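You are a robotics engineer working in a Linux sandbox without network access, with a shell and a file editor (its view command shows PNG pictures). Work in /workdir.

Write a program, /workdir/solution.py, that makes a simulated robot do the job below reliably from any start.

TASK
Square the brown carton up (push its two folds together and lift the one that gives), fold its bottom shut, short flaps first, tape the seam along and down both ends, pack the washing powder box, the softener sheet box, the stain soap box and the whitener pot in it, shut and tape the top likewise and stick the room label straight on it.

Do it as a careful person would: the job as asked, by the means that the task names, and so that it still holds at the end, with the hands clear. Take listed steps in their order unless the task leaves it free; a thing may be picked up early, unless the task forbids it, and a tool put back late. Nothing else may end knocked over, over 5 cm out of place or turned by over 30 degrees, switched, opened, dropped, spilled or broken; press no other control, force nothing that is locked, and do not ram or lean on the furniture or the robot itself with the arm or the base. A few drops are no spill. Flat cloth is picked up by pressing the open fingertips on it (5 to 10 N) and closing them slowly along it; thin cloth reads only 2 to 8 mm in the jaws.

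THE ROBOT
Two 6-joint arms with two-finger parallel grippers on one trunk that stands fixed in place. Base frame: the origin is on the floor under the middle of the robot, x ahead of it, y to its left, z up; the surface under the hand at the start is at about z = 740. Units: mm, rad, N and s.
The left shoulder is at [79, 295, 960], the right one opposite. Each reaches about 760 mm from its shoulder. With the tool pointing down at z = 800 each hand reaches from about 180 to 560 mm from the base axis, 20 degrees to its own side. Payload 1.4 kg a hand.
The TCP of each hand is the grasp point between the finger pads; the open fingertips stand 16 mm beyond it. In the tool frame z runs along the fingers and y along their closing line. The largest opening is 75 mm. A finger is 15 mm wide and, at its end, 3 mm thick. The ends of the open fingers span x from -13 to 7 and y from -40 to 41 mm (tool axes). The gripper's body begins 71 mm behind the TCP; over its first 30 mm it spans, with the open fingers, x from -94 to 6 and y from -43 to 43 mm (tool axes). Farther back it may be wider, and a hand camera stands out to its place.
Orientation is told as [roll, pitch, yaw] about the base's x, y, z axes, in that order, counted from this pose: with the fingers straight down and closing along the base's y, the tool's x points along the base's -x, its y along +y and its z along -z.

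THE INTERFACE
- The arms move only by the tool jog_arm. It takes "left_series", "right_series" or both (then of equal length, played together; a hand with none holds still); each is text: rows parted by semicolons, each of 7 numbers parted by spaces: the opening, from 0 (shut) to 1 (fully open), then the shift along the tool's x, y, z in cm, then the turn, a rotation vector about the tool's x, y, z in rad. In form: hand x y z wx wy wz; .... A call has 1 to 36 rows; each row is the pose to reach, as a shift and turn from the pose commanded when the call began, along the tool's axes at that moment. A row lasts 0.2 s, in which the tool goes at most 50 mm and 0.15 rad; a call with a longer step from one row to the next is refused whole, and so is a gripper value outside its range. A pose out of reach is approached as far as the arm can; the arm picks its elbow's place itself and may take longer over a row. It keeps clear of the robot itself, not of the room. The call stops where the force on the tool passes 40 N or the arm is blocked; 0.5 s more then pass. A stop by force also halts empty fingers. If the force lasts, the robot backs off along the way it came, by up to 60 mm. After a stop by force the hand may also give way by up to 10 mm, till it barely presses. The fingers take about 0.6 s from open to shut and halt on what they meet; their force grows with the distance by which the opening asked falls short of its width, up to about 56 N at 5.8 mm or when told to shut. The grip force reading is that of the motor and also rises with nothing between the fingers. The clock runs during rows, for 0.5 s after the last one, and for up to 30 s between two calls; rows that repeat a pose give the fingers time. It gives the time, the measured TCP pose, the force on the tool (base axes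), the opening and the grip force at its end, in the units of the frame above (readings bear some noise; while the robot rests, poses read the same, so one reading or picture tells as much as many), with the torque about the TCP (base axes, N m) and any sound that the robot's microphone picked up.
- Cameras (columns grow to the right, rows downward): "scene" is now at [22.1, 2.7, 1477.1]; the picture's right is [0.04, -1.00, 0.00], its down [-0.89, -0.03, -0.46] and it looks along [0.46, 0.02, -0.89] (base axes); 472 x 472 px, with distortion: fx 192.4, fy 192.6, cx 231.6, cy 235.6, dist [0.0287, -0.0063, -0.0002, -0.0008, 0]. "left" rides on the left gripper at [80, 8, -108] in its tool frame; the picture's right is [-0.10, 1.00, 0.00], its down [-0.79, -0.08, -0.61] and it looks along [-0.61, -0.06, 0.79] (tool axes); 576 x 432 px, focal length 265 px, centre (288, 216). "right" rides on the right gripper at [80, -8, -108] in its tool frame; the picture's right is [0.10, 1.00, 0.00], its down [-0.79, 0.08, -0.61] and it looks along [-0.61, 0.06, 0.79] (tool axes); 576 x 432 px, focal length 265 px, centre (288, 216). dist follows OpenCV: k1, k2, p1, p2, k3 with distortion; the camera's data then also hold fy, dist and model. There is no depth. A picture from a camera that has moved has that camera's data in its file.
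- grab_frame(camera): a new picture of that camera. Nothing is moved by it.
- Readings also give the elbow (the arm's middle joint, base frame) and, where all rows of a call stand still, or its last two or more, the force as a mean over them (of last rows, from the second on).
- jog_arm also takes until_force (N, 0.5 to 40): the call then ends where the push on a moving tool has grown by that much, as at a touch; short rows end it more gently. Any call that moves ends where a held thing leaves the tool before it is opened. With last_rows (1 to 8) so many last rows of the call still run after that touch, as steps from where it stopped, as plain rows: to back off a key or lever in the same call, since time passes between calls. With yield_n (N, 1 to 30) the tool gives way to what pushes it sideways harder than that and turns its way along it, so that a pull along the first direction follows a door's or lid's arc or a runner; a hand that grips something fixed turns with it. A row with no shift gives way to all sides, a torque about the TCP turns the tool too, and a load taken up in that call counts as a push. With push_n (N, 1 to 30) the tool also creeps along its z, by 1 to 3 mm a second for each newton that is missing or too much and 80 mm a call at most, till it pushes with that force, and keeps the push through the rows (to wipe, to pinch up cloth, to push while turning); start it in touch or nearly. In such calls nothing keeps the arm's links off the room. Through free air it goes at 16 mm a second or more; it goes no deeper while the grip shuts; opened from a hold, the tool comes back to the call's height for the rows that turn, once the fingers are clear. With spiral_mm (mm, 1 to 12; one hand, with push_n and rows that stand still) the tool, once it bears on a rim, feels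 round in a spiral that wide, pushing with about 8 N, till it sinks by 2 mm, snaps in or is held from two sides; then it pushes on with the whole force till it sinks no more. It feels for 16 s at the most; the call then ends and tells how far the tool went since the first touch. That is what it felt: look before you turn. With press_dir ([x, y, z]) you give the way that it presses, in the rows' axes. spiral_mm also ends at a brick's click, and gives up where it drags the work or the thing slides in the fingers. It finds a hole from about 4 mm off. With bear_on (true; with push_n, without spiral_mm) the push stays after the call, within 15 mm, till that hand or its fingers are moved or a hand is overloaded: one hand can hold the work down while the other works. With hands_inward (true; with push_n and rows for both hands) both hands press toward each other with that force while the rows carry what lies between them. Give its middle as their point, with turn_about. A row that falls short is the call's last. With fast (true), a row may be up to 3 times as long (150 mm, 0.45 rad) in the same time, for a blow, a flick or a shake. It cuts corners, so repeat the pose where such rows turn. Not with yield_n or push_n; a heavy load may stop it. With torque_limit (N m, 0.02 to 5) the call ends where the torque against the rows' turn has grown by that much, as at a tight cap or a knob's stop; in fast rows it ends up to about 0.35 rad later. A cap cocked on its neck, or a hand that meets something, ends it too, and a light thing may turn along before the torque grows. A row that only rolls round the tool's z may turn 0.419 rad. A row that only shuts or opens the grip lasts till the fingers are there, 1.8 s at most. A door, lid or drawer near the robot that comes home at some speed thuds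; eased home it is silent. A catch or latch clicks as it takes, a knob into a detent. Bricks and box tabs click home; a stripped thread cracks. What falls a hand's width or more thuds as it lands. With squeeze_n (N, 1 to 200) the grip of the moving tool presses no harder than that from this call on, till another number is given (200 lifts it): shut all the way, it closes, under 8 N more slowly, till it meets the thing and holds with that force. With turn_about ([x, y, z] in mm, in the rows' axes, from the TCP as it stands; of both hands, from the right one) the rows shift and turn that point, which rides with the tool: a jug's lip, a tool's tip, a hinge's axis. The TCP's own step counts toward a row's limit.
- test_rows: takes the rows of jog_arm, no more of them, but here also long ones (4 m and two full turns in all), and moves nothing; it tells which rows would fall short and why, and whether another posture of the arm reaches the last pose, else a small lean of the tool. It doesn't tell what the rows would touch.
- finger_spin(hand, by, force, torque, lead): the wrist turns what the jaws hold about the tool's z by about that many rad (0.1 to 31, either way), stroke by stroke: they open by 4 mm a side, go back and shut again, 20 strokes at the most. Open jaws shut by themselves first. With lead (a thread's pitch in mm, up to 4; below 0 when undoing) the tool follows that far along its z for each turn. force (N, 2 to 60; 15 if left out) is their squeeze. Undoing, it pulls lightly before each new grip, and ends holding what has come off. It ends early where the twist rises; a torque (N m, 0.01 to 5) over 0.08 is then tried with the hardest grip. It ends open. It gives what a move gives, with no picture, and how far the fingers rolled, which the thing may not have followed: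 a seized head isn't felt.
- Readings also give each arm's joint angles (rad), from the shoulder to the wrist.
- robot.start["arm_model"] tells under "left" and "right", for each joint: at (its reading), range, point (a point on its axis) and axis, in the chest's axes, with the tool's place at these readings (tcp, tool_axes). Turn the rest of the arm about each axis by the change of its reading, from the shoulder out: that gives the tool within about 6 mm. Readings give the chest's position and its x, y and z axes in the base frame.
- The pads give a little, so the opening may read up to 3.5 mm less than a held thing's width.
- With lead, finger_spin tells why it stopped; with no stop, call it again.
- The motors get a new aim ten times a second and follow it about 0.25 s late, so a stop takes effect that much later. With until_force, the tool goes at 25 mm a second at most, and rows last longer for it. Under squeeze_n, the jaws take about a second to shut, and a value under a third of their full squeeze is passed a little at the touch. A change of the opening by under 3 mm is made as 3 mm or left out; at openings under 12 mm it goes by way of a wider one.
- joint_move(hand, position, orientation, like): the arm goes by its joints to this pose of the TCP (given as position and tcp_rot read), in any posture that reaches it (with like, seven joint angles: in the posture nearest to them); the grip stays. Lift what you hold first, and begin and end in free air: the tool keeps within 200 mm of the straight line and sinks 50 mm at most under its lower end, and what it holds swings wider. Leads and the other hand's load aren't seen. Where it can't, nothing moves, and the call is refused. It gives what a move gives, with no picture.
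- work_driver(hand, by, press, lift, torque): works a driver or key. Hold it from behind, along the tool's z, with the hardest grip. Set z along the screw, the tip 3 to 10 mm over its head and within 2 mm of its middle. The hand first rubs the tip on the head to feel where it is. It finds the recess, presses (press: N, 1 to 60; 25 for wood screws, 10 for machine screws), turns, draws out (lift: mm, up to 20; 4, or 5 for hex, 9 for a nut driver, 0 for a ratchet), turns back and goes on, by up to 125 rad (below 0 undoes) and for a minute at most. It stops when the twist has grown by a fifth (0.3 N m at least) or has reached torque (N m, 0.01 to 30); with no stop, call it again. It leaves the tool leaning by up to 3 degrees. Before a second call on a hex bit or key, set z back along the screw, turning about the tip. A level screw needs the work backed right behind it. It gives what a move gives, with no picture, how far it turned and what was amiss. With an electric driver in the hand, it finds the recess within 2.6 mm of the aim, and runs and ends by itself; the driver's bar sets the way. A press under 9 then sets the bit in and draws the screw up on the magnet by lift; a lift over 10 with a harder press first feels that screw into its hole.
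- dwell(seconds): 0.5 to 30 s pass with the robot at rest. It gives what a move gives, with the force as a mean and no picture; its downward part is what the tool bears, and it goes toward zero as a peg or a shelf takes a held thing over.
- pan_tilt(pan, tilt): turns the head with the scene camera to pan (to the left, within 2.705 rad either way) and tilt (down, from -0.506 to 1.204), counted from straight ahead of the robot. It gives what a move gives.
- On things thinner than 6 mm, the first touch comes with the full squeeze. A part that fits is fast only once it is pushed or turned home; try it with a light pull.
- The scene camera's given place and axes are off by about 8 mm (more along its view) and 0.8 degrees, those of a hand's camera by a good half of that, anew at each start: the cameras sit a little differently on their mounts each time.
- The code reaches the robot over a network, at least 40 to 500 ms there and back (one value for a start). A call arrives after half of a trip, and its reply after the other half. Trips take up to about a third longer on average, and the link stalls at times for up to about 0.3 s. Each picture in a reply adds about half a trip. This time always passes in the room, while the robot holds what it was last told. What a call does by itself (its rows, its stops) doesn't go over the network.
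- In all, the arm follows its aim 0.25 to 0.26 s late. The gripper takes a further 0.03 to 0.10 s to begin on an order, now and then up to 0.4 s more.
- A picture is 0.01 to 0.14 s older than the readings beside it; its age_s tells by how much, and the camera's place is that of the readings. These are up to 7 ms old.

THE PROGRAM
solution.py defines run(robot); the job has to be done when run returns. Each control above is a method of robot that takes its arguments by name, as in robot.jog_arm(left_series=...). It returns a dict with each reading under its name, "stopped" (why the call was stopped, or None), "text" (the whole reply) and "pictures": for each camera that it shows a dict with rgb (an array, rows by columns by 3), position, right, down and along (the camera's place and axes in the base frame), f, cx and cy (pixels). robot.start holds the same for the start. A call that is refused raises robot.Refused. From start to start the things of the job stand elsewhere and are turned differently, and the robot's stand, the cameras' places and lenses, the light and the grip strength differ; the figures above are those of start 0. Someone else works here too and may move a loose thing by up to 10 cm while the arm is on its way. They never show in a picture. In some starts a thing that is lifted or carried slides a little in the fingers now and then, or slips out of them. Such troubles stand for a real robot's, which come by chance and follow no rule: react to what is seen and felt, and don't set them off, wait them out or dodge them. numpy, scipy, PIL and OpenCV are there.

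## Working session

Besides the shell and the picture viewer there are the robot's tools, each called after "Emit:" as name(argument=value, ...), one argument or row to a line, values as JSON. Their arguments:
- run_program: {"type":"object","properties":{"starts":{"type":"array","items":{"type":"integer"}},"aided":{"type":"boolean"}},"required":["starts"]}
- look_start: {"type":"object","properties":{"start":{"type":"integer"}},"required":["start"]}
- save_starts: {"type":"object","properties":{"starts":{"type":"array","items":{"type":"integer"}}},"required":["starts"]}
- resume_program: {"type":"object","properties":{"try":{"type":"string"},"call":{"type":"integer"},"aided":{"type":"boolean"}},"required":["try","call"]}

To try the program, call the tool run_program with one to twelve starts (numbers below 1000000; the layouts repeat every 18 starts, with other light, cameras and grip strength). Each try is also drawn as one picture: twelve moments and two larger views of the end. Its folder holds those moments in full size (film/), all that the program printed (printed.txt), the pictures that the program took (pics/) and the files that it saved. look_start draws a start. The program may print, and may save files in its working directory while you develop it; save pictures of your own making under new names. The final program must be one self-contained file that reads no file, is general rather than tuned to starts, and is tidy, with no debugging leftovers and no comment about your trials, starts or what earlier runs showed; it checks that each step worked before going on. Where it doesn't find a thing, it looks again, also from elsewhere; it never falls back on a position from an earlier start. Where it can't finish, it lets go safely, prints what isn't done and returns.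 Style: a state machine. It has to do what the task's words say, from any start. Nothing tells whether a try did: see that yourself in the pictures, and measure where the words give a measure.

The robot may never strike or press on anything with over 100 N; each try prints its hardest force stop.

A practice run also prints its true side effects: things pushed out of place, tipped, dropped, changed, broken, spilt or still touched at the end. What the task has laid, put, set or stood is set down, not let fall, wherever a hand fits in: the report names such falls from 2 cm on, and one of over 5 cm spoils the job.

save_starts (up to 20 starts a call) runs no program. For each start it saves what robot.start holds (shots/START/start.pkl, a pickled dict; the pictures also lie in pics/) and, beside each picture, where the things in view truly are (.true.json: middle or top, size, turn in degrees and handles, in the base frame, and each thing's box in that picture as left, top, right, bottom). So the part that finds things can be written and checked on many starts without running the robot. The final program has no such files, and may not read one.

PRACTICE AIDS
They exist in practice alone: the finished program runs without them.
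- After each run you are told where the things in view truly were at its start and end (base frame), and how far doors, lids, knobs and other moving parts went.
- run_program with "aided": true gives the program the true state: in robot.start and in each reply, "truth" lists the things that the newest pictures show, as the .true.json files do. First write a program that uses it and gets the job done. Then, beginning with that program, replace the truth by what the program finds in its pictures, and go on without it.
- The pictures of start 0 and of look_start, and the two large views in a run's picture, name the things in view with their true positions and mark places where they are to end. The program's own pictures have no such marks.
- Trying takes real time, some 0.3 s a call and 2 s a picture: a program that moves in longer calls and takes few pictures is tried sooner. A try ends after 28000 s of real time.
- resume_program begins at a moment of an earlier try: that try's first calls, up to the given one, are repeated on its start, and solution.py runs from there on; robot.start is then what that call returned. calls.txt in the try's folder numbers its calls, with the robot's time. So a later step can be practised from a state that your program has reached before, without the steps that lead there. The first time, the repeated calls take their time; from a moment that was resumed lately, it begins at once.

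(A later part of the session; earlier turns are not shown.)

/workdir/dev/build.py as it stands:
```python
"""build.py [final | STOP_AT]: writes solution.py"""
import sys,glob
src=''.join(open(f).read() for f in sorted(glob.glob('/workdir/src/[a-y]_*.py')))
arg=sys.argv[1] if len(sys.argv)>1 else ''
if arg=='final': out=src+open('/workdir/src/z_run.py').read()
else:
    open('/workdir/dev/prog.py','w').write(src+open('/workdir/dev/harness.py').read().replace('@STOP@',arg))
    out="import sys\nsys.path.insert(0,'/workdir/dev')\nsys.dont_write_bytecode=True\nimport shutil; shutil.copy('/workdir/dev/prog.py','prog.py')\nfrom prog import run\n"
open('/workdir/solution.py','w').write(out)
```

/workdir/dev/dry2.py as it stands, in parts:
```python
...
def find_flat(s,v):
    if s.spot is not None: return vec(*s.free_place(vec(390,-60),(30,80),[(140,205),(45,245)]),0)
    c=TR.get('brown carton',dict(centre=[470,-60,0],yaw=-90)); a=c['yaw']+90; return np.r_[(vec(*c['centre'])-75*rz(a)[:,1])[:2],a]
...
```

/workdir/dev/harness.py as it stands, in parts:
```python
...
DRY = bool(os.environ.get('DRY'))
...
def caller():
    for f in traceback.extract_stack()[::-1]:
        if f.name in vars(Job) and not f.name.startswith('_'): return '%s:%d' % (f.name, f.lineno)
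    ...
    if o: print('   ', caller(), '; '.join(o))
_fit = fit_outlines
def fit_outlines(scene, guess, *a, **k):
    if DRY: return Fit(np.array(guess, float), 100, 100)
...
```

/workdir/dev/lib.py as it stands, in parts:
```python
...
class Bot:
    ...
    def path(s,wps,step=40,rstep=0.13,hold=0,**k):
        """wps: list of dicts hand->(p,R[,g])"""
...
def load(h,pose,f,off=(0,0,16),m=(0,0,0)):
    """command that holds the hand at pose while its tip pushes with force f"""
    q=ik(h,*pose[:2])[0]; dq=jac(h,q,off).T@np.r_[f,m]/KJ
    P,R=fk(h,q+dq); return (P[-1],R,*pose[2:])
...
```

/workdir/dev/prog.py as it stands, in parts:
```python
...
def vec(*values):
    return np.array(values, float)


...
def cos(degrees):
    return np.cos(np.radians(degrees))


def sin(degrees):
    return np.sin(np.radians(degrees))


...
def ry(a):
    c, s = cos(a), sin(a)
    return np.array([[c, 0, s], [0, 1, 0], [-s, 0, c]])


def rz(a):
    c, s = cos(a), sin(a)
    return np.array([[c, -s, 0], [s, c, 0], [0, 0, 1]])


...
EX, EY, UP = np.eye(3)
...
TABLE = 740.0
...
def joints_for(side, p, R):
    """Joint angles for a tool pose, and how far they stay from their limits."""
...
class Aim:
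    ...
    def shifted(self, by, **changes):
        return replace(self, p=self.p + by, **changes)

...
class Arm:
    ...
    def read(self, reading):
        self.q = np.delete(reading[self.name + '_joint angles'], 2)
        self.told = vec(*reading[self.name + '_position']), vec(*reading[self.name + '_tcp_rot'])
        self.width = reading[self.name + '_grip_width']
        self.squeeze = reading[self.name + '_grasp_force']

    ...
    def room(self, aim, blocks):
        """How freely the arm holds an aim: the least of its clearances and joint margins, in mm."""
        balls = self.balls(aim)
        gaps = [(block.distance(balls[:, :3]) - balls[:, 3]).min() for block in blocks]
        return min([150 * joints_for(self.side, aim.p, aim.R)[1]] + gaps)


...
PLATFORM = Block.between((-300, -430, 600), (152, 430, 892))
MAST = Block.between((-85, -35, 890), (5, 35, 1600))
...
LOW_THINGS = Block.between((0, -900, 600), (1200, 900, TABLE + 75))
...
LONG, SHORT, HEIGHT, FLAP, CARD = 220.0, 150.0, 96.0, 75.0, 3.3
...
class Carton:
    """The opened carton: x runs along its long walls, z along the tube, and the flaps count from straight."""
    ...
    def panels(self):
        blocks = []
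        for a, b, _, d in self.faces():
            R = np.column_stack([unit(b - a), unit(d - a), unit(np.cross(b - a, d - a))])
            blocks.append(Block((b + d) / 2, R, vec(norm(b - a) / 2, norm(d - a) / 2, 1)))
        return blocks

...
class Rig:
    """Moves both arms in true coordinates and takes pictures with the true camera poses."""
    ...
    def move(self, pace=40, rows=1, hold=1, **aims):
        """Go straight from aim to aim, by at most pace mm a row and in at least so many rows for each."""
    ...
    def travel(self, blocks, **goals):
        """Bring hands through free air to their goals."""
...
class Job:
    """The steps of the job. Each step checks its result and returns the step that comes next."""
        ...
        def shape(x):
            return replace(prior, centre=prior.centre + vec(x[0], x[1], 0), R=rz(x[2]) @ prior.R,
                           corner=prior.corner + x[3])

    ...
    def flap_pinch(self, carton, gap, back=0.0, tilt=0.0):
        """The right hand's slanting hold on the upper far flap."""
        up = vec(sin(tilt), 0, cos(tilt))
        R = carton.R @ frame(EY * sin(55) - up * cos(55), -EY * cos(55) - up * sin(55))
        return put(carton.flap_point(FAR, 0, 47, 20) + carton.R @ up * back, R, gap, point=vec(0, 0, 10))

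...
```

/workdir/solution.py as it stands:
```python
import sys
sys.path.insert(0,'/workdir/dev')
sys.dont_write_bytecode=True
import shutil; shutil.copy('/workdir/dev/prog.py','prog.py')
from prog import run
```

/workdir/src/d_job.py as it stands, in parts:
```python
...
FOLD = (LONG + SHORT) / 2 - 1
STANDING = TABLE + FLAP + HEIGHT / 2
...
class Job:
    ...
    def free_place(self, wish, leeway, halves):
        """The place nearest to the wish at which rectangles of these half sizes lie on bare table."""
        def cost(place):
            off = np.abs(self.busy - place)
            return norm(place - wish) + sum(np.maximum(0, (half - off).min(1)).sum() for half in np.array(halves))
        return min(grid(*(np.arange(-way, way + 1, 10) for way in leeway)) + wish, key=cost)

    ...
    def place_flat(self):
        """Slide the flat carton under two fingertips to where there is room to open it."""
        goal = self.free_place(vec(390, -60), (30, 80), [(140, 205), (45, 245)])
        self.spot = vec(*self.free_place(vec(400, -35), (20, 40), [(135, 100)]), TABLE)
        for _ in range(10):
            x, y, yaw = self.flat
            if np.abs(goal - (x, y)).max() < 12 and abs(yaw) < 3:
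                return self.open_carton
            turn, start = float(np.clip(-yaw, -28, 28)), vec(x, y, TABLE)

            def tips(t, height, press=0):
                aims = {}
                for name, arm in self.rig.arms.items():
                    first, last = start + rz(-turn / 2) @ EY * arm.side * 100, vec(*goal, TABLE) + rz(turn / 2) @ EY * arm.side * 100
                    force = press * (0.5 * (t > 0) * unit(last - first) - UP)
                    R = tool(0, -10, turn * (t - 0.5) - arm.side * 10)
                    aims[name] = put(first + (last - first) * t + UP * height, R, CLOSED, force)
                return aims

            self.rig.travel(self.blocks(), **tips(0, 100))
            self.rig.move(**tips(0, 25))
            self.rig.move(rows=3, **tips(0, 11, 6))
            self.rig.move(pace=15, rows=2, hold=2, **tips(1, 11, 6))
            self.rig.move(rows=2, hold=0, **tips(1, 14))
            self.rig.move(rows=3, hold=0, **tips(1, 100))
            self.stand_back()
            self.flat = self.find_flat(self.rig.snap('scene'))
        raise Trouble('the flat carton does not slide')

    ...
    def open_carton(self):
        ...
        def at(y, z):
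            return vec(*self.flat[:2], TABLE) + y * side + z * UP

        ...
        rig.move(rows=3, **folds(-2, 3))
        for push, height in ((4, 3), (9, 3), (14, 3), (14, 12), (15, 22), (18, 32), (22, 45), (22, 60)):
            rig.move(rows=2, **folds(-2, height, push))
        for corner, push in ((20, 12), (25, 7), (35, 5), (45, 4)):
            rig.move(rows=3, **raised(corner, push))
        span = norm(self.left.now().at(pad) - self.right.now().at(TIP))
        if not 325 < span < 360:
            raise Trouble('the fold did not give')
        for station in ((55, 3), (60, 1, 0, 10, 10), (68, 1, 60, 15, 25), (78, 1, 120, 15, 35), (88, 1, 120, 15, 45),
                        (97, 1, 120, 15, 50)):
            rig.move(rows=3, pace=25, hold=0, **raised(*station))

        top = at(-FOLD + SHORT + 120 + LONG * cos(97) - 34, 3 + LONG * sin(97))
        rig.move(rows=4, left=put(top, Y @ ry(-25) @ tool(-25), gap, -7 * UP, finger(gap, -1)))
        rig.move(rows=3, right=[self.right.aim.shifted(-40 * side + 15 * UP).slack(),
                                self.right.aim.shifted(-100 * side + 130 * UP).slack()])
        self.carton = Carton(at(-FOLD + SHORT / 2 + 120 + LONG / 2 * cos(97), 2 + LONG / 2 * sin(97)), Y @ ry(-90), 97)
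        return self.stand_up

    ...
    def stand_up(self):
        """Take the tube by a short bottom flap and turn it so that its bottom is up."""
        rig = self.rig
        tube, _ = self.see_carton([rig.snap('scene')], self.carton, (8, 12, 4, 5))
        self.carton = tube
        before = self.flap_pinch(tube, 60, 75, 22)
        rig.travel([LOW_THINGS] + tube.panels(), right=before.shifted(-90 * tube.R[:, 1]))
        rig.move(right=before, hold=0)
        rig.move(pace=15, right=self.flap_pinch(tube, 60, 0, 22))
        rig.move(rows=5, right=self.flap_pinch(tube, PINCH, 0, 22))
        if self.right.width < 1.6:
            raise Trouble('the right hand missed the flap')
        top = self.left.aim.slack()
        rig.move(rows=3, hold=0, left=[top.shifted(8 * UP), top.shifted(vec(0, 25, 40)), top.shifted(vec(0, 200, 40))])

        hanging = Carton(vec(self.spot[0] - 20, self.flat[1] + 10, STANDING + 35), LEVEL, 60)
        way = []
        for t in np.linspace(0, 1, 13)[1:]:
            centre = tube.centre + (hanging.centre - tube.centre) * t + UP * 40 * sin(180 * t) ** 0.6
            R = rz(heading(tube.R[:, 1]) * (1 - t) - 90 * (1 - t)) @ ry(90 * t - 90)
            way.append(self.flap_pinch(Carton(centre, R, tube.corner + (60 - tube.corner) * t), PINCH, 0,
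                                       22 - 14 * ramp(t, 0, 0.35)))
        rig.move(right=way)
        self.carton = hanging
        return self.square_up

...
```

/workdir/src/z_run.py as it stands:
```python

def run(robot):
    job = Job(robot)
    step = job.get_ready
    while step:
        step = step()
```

```bash
cd /workdir && cat > tmp/t1.py <<'E'
import os,sys; os.environ['DRY']='1'; sys.dont_write_bytecode=True; sys.path.insert(0,'/workdir/dev')
from prog import *
import pickle
st=pickle.load(open('shots/0/start.pkl','rb'))
class R: start=st
job=Job(R()); r=job.right
for x in (380,390,400,410,420):
  for y in (-110,-60,0):
    tube=Carton(vec(x,y-2,851),ry(-90),97)
    o=[]
    for back,sh in ((0,0),(40,0),(60,0),(75,0),(60,60),(75,90),(60,150)):
        a=job.flap_pinch(tube,60,back,22).shifted(-sh*EY)
        o.append('%4d/%5.2f'%(r.room(a,[PLATFORM,MAST]),joints_for(-1,a.p,a.R)[1]))
    print(x,y,*o,np.round(a.p))
print(joints_for(-1,a.p,a.R))
E
python tmp/t1.py
```

```text
380 -110   -6/-0.04   -2/-0.02    2/ 0.01    5/ 0.04  -28/-0.19  -49/-0.33  -42/-0.28 [ 224. -264.  983.]
380 -60    5/ 0.03    5/ 0.03    7/ 0.05    9/ 0.07    2/ 0.02  -27/-0.19  -81/-0.54 [ 224. -214.  983.]
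380 0   29/ 0.20   27/ 0.18   28/ 0.19   29/ 0.20    7/ 0.05    5/ 0.04  -18/-0.12 [ 224. -154.  983.]
390 -110   -4/-0.03   -1/-0.01    1/ 0.01    5/ 0.04  -15/-0.10    3/ 0.02  -47/-0.32 [ 234. -264.  983.]
390 -60    8/ 0.05    6/ 0.04    8/ 0.05   10/ 0.07    2/ 0.01  -18/-0.13  -29/-0.20 [ 234. -214.  983.]
390 0   32/ 0.21   29/ 0.19   29/ 0.20   30/ 0.20    8/ 0.05    5/ 0.04   -6/-0.04 [ 234. -154.  983.]
400 -110   -1/-0.01   -1/-0.01    2/ 0.01    5/ 0.04   -1/-0.01   12/ 0.08  -65/-0.44 [ 244. -264.  983.]
400 -60   11/ 0.07    8/ 0.05    9/ 0.06   10/ 0.07    2/ 0.01   -7/-0.05   -1/-0.01 [ 244. -214.  983.]
400 0   35/ 0.23   30/ 0.21   30/ 0.20   31/ 0.21    9/ 0.06    6/ 0.04    4/ 0.03 [ 244. -154.  983.]
410 -110    1/ 0.01    0/ 0.00    2/ 0.02    5/ 0.04    6/ 0.04   17/ 0.12  -87/-0.58 [ 254. -264.  983.]
410 -60   14/ 0.10   10/ 0.07   10/ 0.07   11/ 0.08    2/ 0.02    4/ 0.03   15/ 0.10 [ 254. -214.  983.]
410 0   38/ 0.25   32/ 0.22   32/ 0.21   32/ 0.22   10/ 0.07    6/ 0.04    3/ 0.03 [ 254. -154.  983.]
420 -110    5/ 0.04    2/ 0.01    3/ 0.02    5/ 0.04    6/ 0.04   19/ 0.13 -113/-0.75 [ 264. -264.  983.]
420 -60   18/ 0.12   12/ 0.08   12/ 0.08   12/ 0.09    2/ 0.02    7/ 0.05   19/ 0.13 [ 264. -214.  983.]
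420 0   41/ 0.27   35/ 0.23   33/ 0.23   33/ 0.23   12/ 0.08    7/ 0.05    3/ 0.03 [ 264. -154.  983.]
(array([ 0.4, -1.3,  3. ,  0.1,  1. , -1.4]), np.float64(0.025035679617615436))
```

```bash
cd /workdir && python - <<'E'
import re
p='src/d_job.py'; s=open(p).read()
s=s.replace("goal = self.free_place(vec(390, -60), (30, 80)","goal = self.free_place(vec(405, -70), (10, 80)")
s=s.replace("""                    first, last = start + rz(-turn / 2) @ EY * arm.side * 100, vec(*goal, TABLE) + rz(turn / 2) @ EY * arm.side * 100
""","""                    first = start + rz(-turn / 2) @ vec(ahead, arm.side * 100, 0)
                    last = vec(*goal, TABLE) + rz(turn / 2) @ vec(ahead, arm.side * 100, 0)
""")
s=s.replace("""            turn, start = float(np.clip(-yaw, -28, 28)), vec(x, y, TABLE)
""","""            turn, start = float(np.clip(-yaw, -28, 28)), vec(x, y, TABLE)
            ahead = float(np.clip((400 - x) / 2, -35, 55))
""")
s=s.replace("""        for station in ((55, 3), (60, 1, 0, 10, 10), (68, 1, 60, 15, 25), (78, 1, 120, 15, 35), (88, 1, 120, 15, 45),
                        (97, 1, 120, 15, 50)):
""","""        shift = self.spot[1] + 135 - self.flat[1]
        for station in ((55, 3), (60, 1, 0, 10, 10), (68, 1, shift / 2, 15, 25), (78, 1, shift, 15, 35),
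                        (88, 1, shift, 15, 45), (97, 1, shift, 15, 50)):
""")
s=s.replace("SHORT + 120 + LONG * cos(97)","SHORT + shift + LONG * cos(97)")
s=s.replace("""        self.carton = Carton(at(-FOLD + SHORT / 2 + 120 + LONG / 2 * cos(97), 2 + LONG / 2 * sin(97)), Y @ ry(-90), 97)
""","""        self.carton = Carton(at(-FOLD + SHORT / 2 + shift + LONG / 2 * cos(97), 2 + LONG / 2 * sin(97)),
                             Y @ ry(-90), 97)
""")
s=s.replace("""        before = self.flap_pinch(tube, 60, 75, 22)
        rig.travel([LOW_THINGS] + tube.panels(), right=before.shifted(-90 * tube.R[:, 1]))
        rig.move(right=before, hold=0)
""","""        rig.travel([LOW_THINGS] + tube.panels(), right=self.flap_pinch(tube, 60, 75, 22))
""")
s=s.replace("self.flat[1] + 10, STANDING + 35)","self.spot[1], STANDING + 35)")
open(p,'w').write(s)
p='dev/dry2.py'; s=open(p).read()
s=s.replace("vec(390,-60),(30,80)","vec(405,-70),(10,80)")
open(p,'w').write(s)
p='dev/harness.py'; s=open(p).read()
s=s.replace("_fit = fit_outlines\n","""_plan = Rig.plan
def plan(self, goals, blocks):
    r = _plan(self, goals, blocks)
    if r[0] < 0: (print if DRY else log)('    plan', caller(), list(goals), 'spare %.0f' % r[0])
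    return r
Rig.plan = plan
_fit = fit_outlines
""")
open(p,'w').write(s)
E
python dev/build.py && for s in 0 4 8 12 15; do echo "-- $s"; timeout 300 python dev/dry2.py $s 2>&1 | cut -c1-220 | tail -12; done
```

```text
-- 0
get_ready@0 calibrate@6 place_flat@40 open_carton@49 stand_up@73 square_up@80 end@89 clock 218 real 2  
-- 4
    park:825 l ik 0.06@0/33 [0.16, 0.12, 1.54, 1.48, 1.58, 0.18]
get_ready@0 calibrate@5 place_flat@39 open_carton@48 stand_up@72 square_up@79 end@88 clock 214 real 2  
-- 8
get_ready@0 calibrate@6 place_flat@40 open_carton@49 stand_up@73 square_up@80 end@89 clock 212 real 2  
-- 12
get_ready@0 calibrate@5 place_flat@38 open_carton@46 stand_up@70 square_up@77 end@86 clock 211 real 2  
-- 15
get_ready@0 calibrate@6 place_flat@39 open_carton@47 stand_up@71 square_up@78 end@87 clock 214 real 2  
```

```bash
cd /workdir && ls runs | tail -3 && cat solution.py && python dev/build.py && timeout 300 python dev/dry2.py 0 2>&1 | cut -c1-220 | tail -5
```

```text
074_start12
074_start15
074_start4
import sys
sys.path.insert(0,'/workdir/dev')
sys.dont_write_bytecode=True
import shutil; shutil.copy('/workdir/dev/prog.py','prog.py')
from prog import run
get_ready@0 calibrate@6 place_flat@40 open_carton@49 stand_up@73 square_up@80 end@89 clock 218 real 2  
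```

Emit:
run_program(
  starts=[0,8,12],
  aided=true,
)

```text
start 0: the program ran to its end; ended at 150 s after 66 calls; force stops 0; side effects: none; picture: runs/075_start0/film.png
truly, at the start (base frame, mm): brown carton middle [308.0, -19.0, 742.0], turned -90.0 degrees; washing powder box middle [401.0, 391.0, 760.0], turned 145.0 degrees; brown carton inside top [266.0, -19.0, 818.0], turned -90.0 degrees; softener sheet box middle [352.0, 321.0, 757.0], turned 145.0 degrees; stain soap box middle [335.0, 222.0, 757.0], turned 145.0 degrees; whitener pot middle [264.0, 271.0, 764.0], turned 145.0 degrees; room label middle [550.0, -365.0, 815.0], turned -108.0 degrees; brown carton left bottom flap middle [226.0, 17.0, 748.0], turned to 0.0 degrees (shut 90.0, open 0.0); brown carton left wall middle [308.0, 16.0, 748.0], turned to 2.0 degrees (shut 90.0, open 0.0); brown carton front bottom flap middle [222.0, -18.0, 742.0], turned to 0.0 degrees (shut 90.0, open 0.0); brown carton left top flap middle [391.0, 16.0, 748.0], turned to 0.0 degrees (shut 90.0, open 0.0); brown carton front top flap middle [395.0, -19.0, 742.0], turned to 0.0 degrees (shut 90.0, open 0.0); brown carton back bottom flap middle [221.0, -168.0, 751.0], turned to 0.0 degrees (shut 90.0, open 0.0); brown carton back wall middle [307.0, -169.0, 751.0], turned to 178.0 degrees (shut 90.0, open 0.0); goods tray middle [350.0, 319.0, 746.0], turned 145.0 degrees; brown carton back top flap middle [394.0, -169.0, 751.0], turned to 0.0 degrees (shut 90.0, open 0.0)
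truly, at the end (base frame, mm): washing powder box middle [404.0, 417.0, 760.0], turned 135.0 degrees; brown carton inside top [344.0, 86.0, 818.0], turned -87.0 degrees; softener sheet box middle [345.0, 356.0, 757.0], turned 135.0 degrees; stain soap box middle [311.0, 261.0, 757.0], turned 135.0 degrees; whitener pot middle [250.0, 322.0, 764.0], turned 136.0 degrees; room label middle [550.0, -365.0, 815.0], turned -108.0 degrees; brown carton right wall middle [394.0, -97.0, 744.0], turned to 2.0 degrees (shut 90.0, open 0.0); red tape gun middle [302.0, -385.0, 769.0], turned -17.0 degrees; brown carton right bottom flap middle [312.0, -101.0, 744.0], turned to -0.0 degrees (shut 90.0, open 0.0); brown carton right top flap middle [477.0, -93.0, 744.0], turned to -0.0 degrees (shut 90.0, open 0.0); brown carton back wall middle [393.0, -62.0, 751.0], turned to 178.0 degrees (shut 90.0, open 0.0); brown carton back top flap middle [479.0, -58.0, 751.0], turned to 0.0 degrees (shut 90.0, open 0.0); brown carton left wall middle [384.0, 123.0, 748.0], turned to 2.0 degrees (shut 90.0, open 0.0); brown carton back bottom flap middle [307.0, -66.0, 751.0], turned to 0.0 degrees (shut 90.0, open 0.0); brown carton front top flap middle [472.0, 92.0, 742.0], turned to 0.0 degrees (shut 90.0, open 0.0); brown carton front bottom flap middle [300.0, 84.0, 742.0], turned to -0.0 degrees (shut 90.0, open 0.0)
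truly, parts that move: brown carton left bottom flap turns from 90 (shut) to 0 (open) degrees: 0 at the start, 0 to 0 on the way, 0 at the end; brown carton left wall turns from 90 (shut) to 0 (open) degrees: 2 at the start, 2 to 2 on the way, 2 at the end; brown carton front bottom flap turns from 90 (shut) to 0 (open) degrees: 0 at the start, 0 to 0 on the way, -0 at the end; brown carton left top flap turns from 90 (shut) to 0 (open) degrees: 0 at the start, 0 to 0 on the way, 0 at the end; brown carton front top flap turns from 90 (shut) to 0 (open) degrees: 0 at the start, 0 to 0 on the way, 0 at the end; brown carton back bottom flap turns from 90 (shut) to 0 (open) degrees: 0 at the start, 0 to 0 on the way, 0 at the end; brown carton back wall turns from 90 (shut) to 0 (open) degrees: 178 at the start, 178 to 178 on the way, 178 at the end; brown carton back top flap turns from 90 (shut) to 0 (open) degrees: 0 at the start, 0 to 0 on the way, 0 at the end
TROUBLE 66 open_carton the fold did not give  
get_ready@0 calibrate@6 place_flat@41 open_carton@50 end@66 clock 150 real 167

start 8: the program ran to its end; ended at 11 s after 6 calls; force stops 0; side effects: none; picture: runs/075_start8/film.png
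truly, at the start (base frame, mm): brown carton middle [295.0, 4.0, 742.0], turned -113.0 degrees; washing powder box middle [421.0, 340.0, 760.0], turned 116.0 degrees; brown carton inside top [256.0, 20.0, 818.0], turned -113.0 degrees; softener sheet box middle [344.0, 303.0, 757.0], turned 116.0 degrees; stain soap box middle [281.0, 224.0, 757.0], turned 116.0 degrees; whitener pot middle [244.0, 301.0, 764.0], turned 116.0 degrees; room label middle [549.0, -405.0, 815.0], turned -91.0 degrees; goods tray middle [341.0, 301.0, 746.0], turned 116.0 degrees; brown carton back wall middle [236.0, -134.0, 751.0], turned to 178.0 degrees (shut 90.0, open 0.0); brown carton left wall middle [309.0, 36.0, 748.0], turned to 2.0 degrees (shut 90.0, open 0.0); brown carton front bottom flap middle [216.0, 37.0, 742.0], turned to 0.0 degrees (shut 90.0, open 0.0); brown carton left bottom flap middle [233.0, 68.0, 748.0], turned to 0.0 degrees (shut 90.0, open 0.0); brown carton back bottom flap middle [157.0, -100.0, 751.0], turned to 0.0 degrees (shut 90.0, open 0.0); brown carton front top flap middle [375.0, -30.0, 742.0], turned to 0.0 degrees (shut 90.0, open 0.0); brown carton left top flap middle [385.0, 4.0, 748.0], turned to 0.0 degrees (shut 90.0, open 0.0); brown carton back top flap middle [316.0, -168.0, 751.0], turned to 0.0 degrees (shut 90.0, open 0.0)
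truly, at the end (base frame, mm): brown carton middle [295.0, 4.0, 742.0], turned -113.0 degrees; washing powder box middle [421.0, 340.0, 760.0], turned 116.0 degrees; brown carton inside top [256.0, 20.0, 818.0], turned -113.0 degrees; softener sheet box middle [344.0, 303.0, 757.0], turned 116.0 degrees; stain soap box middle [281.0, 224.0, 757.0], turned 116.0 degrees; whitener pot middle [244.0, 301.0, 764.0], turned 116.0 degrees; room label middle [549.0, -405.0, 815.0], turned -91.0 degrees; red tape gun middle [325.0, -407.0, 769.0], turned 2.0 degrees; goods tray middle [341.0, 301.0, 746.0], turned 116.0 degrees; brown carton right top flap middle [298.0, -199.0, 744.0], turned to -0.0 degrees (shut 90.0, open 0.0); brown carton back top flap middle [316.0, -168.0, 751.0], turned to 0.0 degrees (shut 90.0, open 0.0); label feeder middle [575.0, -405.0, 777.0], turned -91.0 degrees; brown carton back wall middle [236.0, -134.0, 751.0], turned to 178.0 degrees (shut 90.0, open 0.0)
truly, parts that move: brown carton back wall turns from 90 (shut) to 0 (open) degrees: 178 at the start, 178 to 178 on the way, 178 at the end; brown carton left wall turns from 90 (shut) to 0 (open) degrees: 2 at the start, 2 to 2 on the way, 2 at the end; brown carton front bottom flap turns from 90 (shut) to 0 (open) degrees: 0 at the start, 0 to 0 on the way, 0 at the end; brown carton left bottom flap turns from 90 (shut) to 0 (open) degrees: 0 at the start, 0 to 0 on the way, 0 at the end; brown carton back bottom flap turns from 90 (shut) to 0 (open) degrees: 0 at the start, 0 to 0 on the way, 0 at the end; brown carton front top flap turns from 90 (shut) to 0 (open) degrees: 0 at the start, 0 to 0 on the way, 0 at the end; brown carton left top flap turns from 90 (shut) to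 0 (open) degrees: 0 at the start, 0 to 0 on the way, 0 at the end; brown carton back top flap turns from 90 (shut) to 0 (open) degrees: 0 at the start, 0 to 0 on the way, 0 at the end
TROUBLE 6 get_ready the flat carton is not to be seen C(295,4,742) y-113 t0 mid(265,-65,746) 
get_ready@0 end@6 clock 11 real 12 C(295,4,742) y-113 t0 mid(265,-65,746)

start 12: the program ran to its end; ended at 139 s after 67 calls; force stops 1, the hardest at 40 N; side effects: kit carton is still touched; kit carton left is still touched; kit carton back is still touched; picture: runs/075_start12/film.png
truly, at the start (base frame, mm): brown carton middle [335.0, 14.0, 742.0], turned -97.0 degrees; washing powder box middle [558.0, 283.0, 760.0], turned 77.0 degrees; brown carton inside top [293.0, 19.0, 818.0], turned -97.0 degrees; softener sheet box middle [475.0, 302.0, 757.0], turned 77.0 degrees; stain soap box middle [377.0, 280.0, 757.0], turned 77.0 degrees; whitener pot middle [396.0, 364.0, 764.0], turned 77.0 degrees; room label middle [576.0, -403.0, 815.0], turned -82.0 degrees; brown carton back wall middle [316.0, -135.0, 751.0], turned to 178.0 degrees (shut 90.0, open 0.0); brown carton back top flap middle [402.0, -146.0, 751.0], turned to 0.0 degrees (shut 90.0, open 0.0); brown carton back bottom flap middle [230.0, -124.0, 751.0], turned to 0.0 degrees (shut 90.0, open 0.0); brown carton left wall middle [339.0, 48.0, 748.0], turned to 2.0 degrees (shut 90.0, open 0.0); brown carton front top flap middle [420.0, 3.0, 742.0], turned to 0.0 degrees (shut 90.0, open 0.0); brown carton front bottom flap middle [249.0, 24.0, 742.0], turned to 0.0 degrees (shut 90.0, open 0.0); brown carton left top flap middle [421.0, 38.0, 748.0], turned to 0.0 degrees (shut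 90.0, open 0.0); brown carton left bottom flap middle [257.0, 59.0, 748.0], turned to 0.0 degrees (shut 90.0, open 0.0); red tape gun middle [341.0, -372.0, 769.0], turned -3.0 degrees
truly, at the end (base frame, mm): brown carton middle [418.0, 78.0, 845.0], turned -95.0 degrees; washing powder box middle [558.0, 283.0, 760.0], turned 77.0 degrees; brown carton inside top [370.0, 11.0, 873.0], turned -95.0 degrees; softener sheet box middle [475.0, 302.0, 757.0], turned 77.0 degrees; stain soap box middle [377.0, 280.0, 757.0], turned 77.0 degrees; whitener pot middle [396.0, 364.0, 764.0], turned 77.0 degrees; room label middle [576.0, -403.0, 815.0], turned -82.0 degrees; brown carton left wall middle [415.0, 42.0, 953.0], turned to 71.0 degrees (shut 90.0, open 0.0); brown carton right wall middle [408.0, -38.0, 745.0], turned to 71.0 degrees (shut 90.0, open 0.0); brown carton left bottom flap middle [333.0, 49.0, 953.0], turned to 0.0 degrees (shut 90.0, open 0.0); brown carton back wall middle [405.0, -74.0, 853.0], turned to 109.0 degrees (shut 90.0, open 0.0); brown carton left top flap middle [497.0, 35.0, 953.0], turned to 0.0 degrees (shut 90.0, open 0.0); brown carton right bottom flap middle [326.0, -30.0, 745.0], turned to 1.3 degrees (shut 90.0, open 0.0); brown carton back top flap middle [491.0, -82.0, 853.0], turned to 0.0 degrees (shut 90.0, open 0.0); brown carton back bottom flap middle [319.0, -67.0, 853.0], turned to 0.0 degrees (shut 90.0, open 0.0); brown carton front bottom flap middle [332.0, 86.0, 845.0], turned to 0.1 degrees (shut 90.0, open 0.0)
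truly, parts that move: brown carton back wall turns from 90 (shut) to 0 (open) degrees: 178 at the start, 109 to 178 on the way, 109 at the end; brown carton back top flap turns from 90 (shut) to 0 (open) degrees: 0 at the start, 0 to 0 on the way, 0 at the end; brown carton back bottom flap turns from 90 (shut) to 0 (open) degrees: 0 at the start, 0 to 0 on the way, 0 at the end; brown carton left wall turns from 90 (shut) to 0 (open) degrees: 2 at the start, 2 to 71 on the way, 71 at the end; brown carton front top flap turns from 90 (shut) to 0 (open) degrees: 0 at the start, 0 to 0 on the way, 0 at the end; brown carton front bottom flap turns from 90 (shut) to 0 (open) degrees: 0 at the start, 0 to 0.1 on the way, 0.1 at the end; brown carton left top flap turns from 90 (shut) to 0 (open) degrees: 0 at the start, 0 to 0 on the way, 0 at the end; brown carton left bottom flap turns from 90 (shut) to 0 (open) degrees: 0 at the start, 0 to 0 on the way, 0 at the end
TROUBLE 67 open_carton the arm was stopped: stopped in row 3 (right hand): the force on the tool passed its limit at 40 N (the readings are from after the stop); the commanded pose is now the measured one C(418,78,845) y-95 t69 mid(411,2,849) lw=71
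get_ready@0 calibrate@5 place_flat@39 open_carton@47 end@67 clock 139 real 167 C(418,78,845) y-95 t69 mid(411,2,849) lw=71
```

```bash
cd /workdir && for s in 0 12; do echo "--- $s"; grep -v "calibrate:.*grab_frame" runs/075_start$s/log.txt | grep -v "^[0-9]* calibrate" | cut -c1-230; done; cat runs/075_start8/log.txt | cut -c1-200; ls runs/075_start8
```

```text
--- 0
== 0 get_ready clock 0
1 get_ready:829 pan_tilt  
2 park:825 joint_move  
3 park:825 joint_move  
5 park:825 l[226,479,983] e[-4,-1,-1] r1 w75 r[227,-481,982] e[-3,-1,-2] r1 w75 C(308,-19,742) y-90 t0 mid(307,-94,746) 
6 get_ready:832 grab_frame scene 
   fit find_flat:850 [312.3 -90.8  -0.4] 30 / 37 C(308,-19,742) y-90 t0 mid(307,-94,746) 
== 6 calibrate clock 12
22 park:825 l[229,479,983] e[-1,-1,-1] r1 w75  
  # 34 ["right hand out of reach, approached as far as the arm can: row 4 (row 4: the arm would meet the robot's body; short by 8.0 mm and 0.105 rad)"]
40 park:825 r[228,-479,982] e[-2,1,-2] r1 w75  
   fit find_flat:850 [312.2 -90.6  -0.3] 26 / 37  
   fit calibrate:905 [317.4 -92.   -0.5   0.4  -1.1   0.7   3.8   1.    0.3   0.2  13.1 -14.6 -15.6  36.1  19.9   1.8   1.9   5.6  -2.8   4.7  -6.3  -3.8  14.6 -18.8 -37.4 -21.8 -81.4  -2.8  -1.4   2.3  -8.9  11.6   1.3] 722 / 960
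== 41 place_flat clock 104
43 place_flat:961 l[359,8,841] e[-1,1,1] r0 w1 r[357,-193,840] e[-1,-1,0] r0 w2  
44 place_flat:962 l[356,13,759] e[-3,5,-6] r1 w1 r[354,-192,763] e[-5,0,-2] r1 w2  
45 place_flat:963 l[354,13,748] e[-5,5,-3] r2 w1 r[351,-194,750] e[-7,-2,-1] r1 w2  
46 place_flat:964 l[466,24,748] e[10,4,-3] r2 w1 r[467,-182,749] e[10,-2,-2] r2 w2  
47 place_flat:965 l[456,21,750] e[0,1,-4] r0 w1 r[457,-181,749] e[0,-1,-5] r1 w2  
48 place_flat:966 l[457,18,836] e[1,-2,-4] r0 w1 r[462,-180,835] e[5,-1,-5] r0 w2  
49 stand_back:977 l[373,252,943] e[-1,-3,-2] r0 w1 r[374,-324,943] e[0,1,-2] r0 w2  
50 place_flat:968 grab_frame scene 
   fit find_flat:850 [417.1 -83.2   0.2] 37 / 44  
== 50 open_carton clock 126
51 open_carton:1004 l[417,92,849] e[0,2,0] r0 w40 r[416,-300,841] e[-2,0,1] r0 w2  
52 open_carton:1005 l[410,96,770] e[-6,-1,-4] r1 w40 r[416,-285,767] e[-2,1,2] r1 w2  
53 open_carton:1006 l[415,95,752] e[-1,0,0] r0 w40 r[419,-281,748] e[2,1,4] r1 w2  
54 open_carton:1007 l[420,80,754] e[3,0,3] r1 w40 r[418,-269,745] e[1,-1,4] r1 w2  
55 open_carton:1009 l[421,60,761] e[4,-20,10] r4 w40 r[417,-252,742] e[-1,17,1] r3 w2  
56 open_carton:1009 l[420,40,769] e[4,-41,17] r8 w40 r[416,-229,743] e[-2,40,2] r8 w2  
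57 open_carton:1009 l[417,21,778] e[1,-60,27] r13 w40 r[414,-213,743] e[-4,55,2] r11 w2  
58 open_carton:1009 l[415,20,783] e[-1,-60,23] r13 w40 r[414,-213,743] e[-4,55,2] r11 w2  
59 open_carton:1009 l[416,14,798] e[-1,-66,28] r14 w40 r[414,-204,744] e[-3,64,3] r12 w2  
60 open_carton:1009 l[415,0,819] e[-2,-78,38] r17 w40 r[411,-193,744] e[-7,75,3] r15 w2  
61 open_carton:1009 l[412,-19,848] e[-5,-95,54] r22 w40 r[407,-174,747] e[-11,94,6] r19 w2  
62 open_carton:1009 l[411,-25,864] e[-5,-97,55] r22 w40 r[407,-174,747] e[-11,94,6] r19 w2  
63 open_carton:1011 l[412,18,835] e[-5,-52,10] r10 w40 r[410,-218,738] e[-8,53,-2] r11 w2  
64 open_carton:1011 l[411,36,843] e[-5,-26,1] r5 w40 r[412,-233,736] e[-6,39,-4] r8 w2  
65 open_carton:1011 l[414,25,875] e[-2,-18,-1] r3 w40 r[412,-240,736] e[-6,31,-4] r6 w2  
66 open_carton:1011 l[410,7,901] e[-5,-12,-5] r2 w40 r[412,-246,736] e[-6,25,-4] r5 w2  
TROUBLE the fold did not give
--- 12
== 0 get_ready clock 0
1 get_ready:829 pan_tilt  
2 park:825 joint_move  
3 park:825 joint_move  
4 park:825 l[230,480,982] e[0,0,-2] r1 w75 r[229,-479,983] e[-1,1,-1] r1 w75 C(335,14,742) y-97 t0 mid(325,-60,746) 
5 get_ready:832 grab_frame scene 
   fit find_flat:850 [312.6 -64.6  -6.9] 28 / 45 C(335,14,742) y-97 t0 mid(325,-60,746) 
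== 5 calibrate clock 10
21 park:825 l[230,481,983] e[0,1,-1] r0 w75 C(335,14,742) y-97 t0 mid(325,-60,746) 
  # 26 ["right hand out of reach, approached as far as the arm can: row 10 (row 10: the arm would meet the robot's body; short by 5.0 mm and 0.07 rad"]
38 park:825 r[229,-479,983] e[-1,1,-1] r0 w75 C(335,14,742) y-97 t0 mid(325,-60,746) 
   fit find_flat:850 [312.3 -65.6  -7. ] 30 / 45 C(335,14,742) y-97 t0 mid(325,-60,746) 
   fit calibrate:905 [319.6 -60.   -7.4  -0.8  -2.4  -5.5   5.5  -0.3   6.7   0.5   3.    9.7  20.4  27.2 -40.4  -3.4   1.1  -7.1   7.4   1.7   3.4 -16.2  -7.3  18.1  13.5 -11.4 -15.1   2.9   2.2  -5.6  -4.    4.3   5.4] 831 / 108
== 39 place_flat clock 91
40 place_flat:961 l[365,35,840] e[-2,-2,0] r0 w2 r[352,-164,839] e[-1,-1,-1] r0 w1 C(335,14,742) y-97 t0 mid(325,-60,746) 
41 place_flat:962 l[359,39,759] e[-7,2,-6] r1 w2 r[348,-165,761] e[-5,-3,-4] r1 w1 C(335,14,742) y-97 t0 mid(325,-60,746) 
42 place_flat:963 l[361,39,750] e[-6,2,-1] r1 w2 r[347,-166,752] e[-7,-3,1] r1 w1 C(335,14,742) y-97 t0 mid(325,-60,746) 
43 place_flat:964 l[441,56,749] e[2,4,-2] r1 w2 r[455,-146,753] e[3,1,2] r1 w1 C(413,27,742) y-93 t0 mid(410,-48,746) 
44 place_flat:965 l[438,52,753] e[0,0,-1] r0 w2 r[454,-145,754] e[3,2,0] r1 w1 C(414,27,742) y-93 t0 mid(410,-48,746) 
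45 place_flat:966 l[445,48,838] e[6,-5,-2] r1 w2 r[459,-143,838] e[8,4,-2] r2 w1 C(415,28,742) y-94 t0 mid(410,-47,746) 
46 stand_back:977 l[369,254,943] e[-5,0,-1] r1 w2 r[373,-325,943] e[-1,-1,-2] r1 w1 C(415,28,742) y-94 t0 mid(410,-47,746) 
47 place_flat:968 grab_frame scene 
   fit find_flat:850 [404.2 -46.8  -2.9] 47 / 53 C(415,28,742) y-94 t0 mid(410,-47,746) 
== 47 open_carton clock 112
48 open_carton:1004 l[412,127,847] e[-1,0,-2] r0 w40 r[394,-263,840] e[1,0,0] r0 w1 C(415,28,742) y-94 t0 mid(410,-47,746) 
49 open_carton:1005 l[406,134,767] e[-7,0,-6] r1 w40 r[388,-249,760] e[-7,1,-5] r1 w1 C(415,28,742) y-94 t0 mid(410,-47,746) 
50 open_carton:1006 l[411,131,753] e[-2,1,0] r0 w40 r[395,-246,745] e[0,0,1] r0 w1 C(415,28,742) y-94 t0 mid(410,-47,746) 
51 open_carton:1007 l[415,124,751] e[3,7,0] r2 w40 r[399,-236,743] e[4,-5,2] r1 w1 C(414,30,742) y-92 t0 mid(411,-44,746) 
52 open_carton:1009 l[415,122,751] e[2,6,0] r2 w41 r[399,-235,743] e[4,-4,2] r1 w1 C(414,30,742) y-92 t0 mid(411,-44,746) 
53 open_carton:1009 l[414,121,751] e[2,4,0] r1 w41 r[399,-234,743] e[4,-2,2] r1 w0 C(414,30,742) y-92 t0 mid(411,-44,746) 
54 open_carton:1009 l[416,120,752] e[3,3,1] r1 w42 r[399,-232,743] e[4,0,2] r1 w0 C(414,30,742) y-92 t0 mid(411,-44,746) 
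55 open_carton:1009 l[415,120,755] e[2,3,-5] r1 w42 r[399,-232,741] e[4,0,0] r1 w0 C(414,31,743) y-92 t1 mid(411,-44,746) 
56 open_carton:1009 l[410,119,761] e[-3,4,-9] r1 w42 r[400,-231,740] e[5,0,-1] r1 w0 C(410,31,747) y-91 t2 mid(408,-44,749) 
57 open_carton:1009 l[410,118,775] e[-3,3,-5] r1 w42 r[400,-230,740] e[5,1,-1] r1 w0 C(410,31,753) y-91 t6 mid(408,-44,755) lw=6
58 open_carton:1009 l[412,113,795] e[0,1,2] r1 w42 r[400,-229,740] e[5,2,-1] r1 w0 C(412,29,763) y-92 t11 mid(409,-46,765) lw=11
59 open_carton:1009 l[415,107,818] e[3,-2,10] r1 w42 r[400,-229,740] e[5,2,-1] r1 w0 C(414,27,775) y-92 t18 mid(411,-48,777) lw=18
60 open_carton:1011 l[413,109,818] e[1,3,-7] r1 w41 r[399,-230,740] e[4,4,0] r1 w0 C(413,27,775) y-92 t18 mid(410,-48,778) lw=18
61 open_carton:1011 l[413,108,834] e[2,10,-9] r2 w41 r[398,-233,740] e[3,2,0] r1 w0 C(413,26,786) y-92 t20 mid(410,-49,786) lw=18
62 open_carton:1011 l[407,92,869] e[-2,12,-7] r2 w41 r[398,-233,740] e[3,2,0] r1 w0 C(409,17,802) y-91 t32 mid(407,-59,804) lw=32
63 open_carton:1011 l[405,68,901] e[-3,13,-4] r3 w41 r[399,-233,740] e[4,1,0] r1 w0 C(407,6,818) y-90 t42 mid(405,-70,820) lw=42
64 open_carton:1018 l[409,36,931] e[3,10,3] r2 w40 r[398,-234,740] e[3,1,0] r1 w0 C(409,-11,832) y-92 t54 mid(407,-87,834) lw=55
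65 open_carton:1018 l[408,18,938] e[3,8,2] r2 w40 r[395,-245,741] e[0,-10,-9] r3 w1 C(410,-26,835) y-93 t57 mid(406,-102,837) lw=58
66 open_carton:1018 l[410,66,945] e[4,11,-2] r2 w40 r[394,-181,747] e[-4,-19,-8] r5 w1 C(413,31,839) y-94 t61 mid(407,-45,845) lw=64
  # 67 ['stopped in row 3 (right hand): the force on the tool passed its limit at 40 N (the readings are from after the stop); the commanded pose is ']
67 open_carton:1018 l[415,101,958] e[0,0,0] r0 w40 r[400,-121,743] e[0,0,0] r0 w1 C(418,78,845) y-95 t69 mid(411,2,849) lw=71
TROUBLE the arm was stopped: stopped in row 3 (right hand): the force on the tool passed its limit at 40 N (the readings are from after the stop); the commanded pose is now the measured one
== 0 get_ready clock 0
1 get_ready:829 pan_tilt  
2 park:825 joint_move  
3 park:825 joint_move  
5 park:825 l[230,478,983] e[0,-2,-1] r1 w75 r[228,-478,980] e[-2,2,-4] r1 w75 C(295,4,742) y-113 t0 mid(265,-65,746) 
6 get_ready:832 grab_frame scene 
   fit find_flat:850 [272.3 -64.5 -24.1] 24 / 39 C(295,4,742) y-113 t0 mid(265,-65,746) 
   fit find_flat:850 [302.1 309.9 -65.6] 11 / 37 C(295,4,742) y-113 t0 mid(265,-65,746) 
TROUBLE the flat carton is not to be seen
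calls.txt
film
film.png
fit_006_01_find_flat.jpg
fit_006_02_find_flat.jpg
log.txt
pics
printed.txt
prog.py
solution.py
```

```bash
cd /workdir && cat dev/mont.py; ls runs/075_start0 runs/075_start0/film; python - <<'E'
import cv2,glob,numpy as np
fs=sorted(glob.glob('runs/075_start0/fit*'))+sorted(glob.glob('runs/075_start8/fit*'))
ims=[cv2.imread(f) for f in fs]
cal=[i for i in ims if i.shape[1]>400][0]; rest=[i for i in ims if i.shape[1]==400]
row=np.hstack(rest[2:5]); cv2.imwrite('tmp/m.jpg',np.vstack([cal,row]))
E
```

```text
import sys,cv2,numpy as np,glob,os
# usage: mont.py out cols scale files...
out,cols,sc=sys.argv[1],int(sys.argv[2]),float(sys.argv[3])
ims=[]
for f in sys.argv[4:]:
    im=cv2.imread(f)
    if 'right' in os.path.basename(f) or 'left' in os.path.basename(f): im=im[::-1,::-1].copy()
    im=cv2.resize(im,None,fx=sc,fy=sc,interpolation=cv2.INTER_CUBIC if sc>1 else cv2.INTER_AREA)
    cv2.putText(im,os.path.basename(f)[:-4],(4,16),0,0.55,(0,255,255),2)
    ims.append(im)
H=max(i.shape[0] for i in ims);W=max(i.shape[1] for i in ims)
rows=(len(ims)+cols-1)//cols
g=np.zeros((rows*H,cols*W,3),np.uint8)
for k,i in enumerate(ims): g[k//cols*H:k//cols*H+i.shape[0],k%cols*W:k%cols*W+i.shape[1]]=i
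cv2.imwrite(out,g)
runs/075_start0:
calls.txt
ck_006_calibrate.pkl
ck_006_calibrate.sig
ck_041_place_flat.pkl
ck_041_place_flat.sig
ck_050_open_carton.pkl
ck_050_open_carton.sig
film
film.png
fit_006_01_find_flat.jpg
fit_041_02_find_flat.jpg
fit_041_03_calibrate.jpg
fit_050_04_find_flat.jpg
log.txt
pics
printed.txt
prog.py
solution.py

runs/075_start0/film:
00_0s.png
01_12s.png
02_26s.png
03_45s.png
04_69s.png
05_85s.png
06_90s.png
07_103s.png
08_113s.png
09_126s.png
10_141s.png
11_150s.png
```

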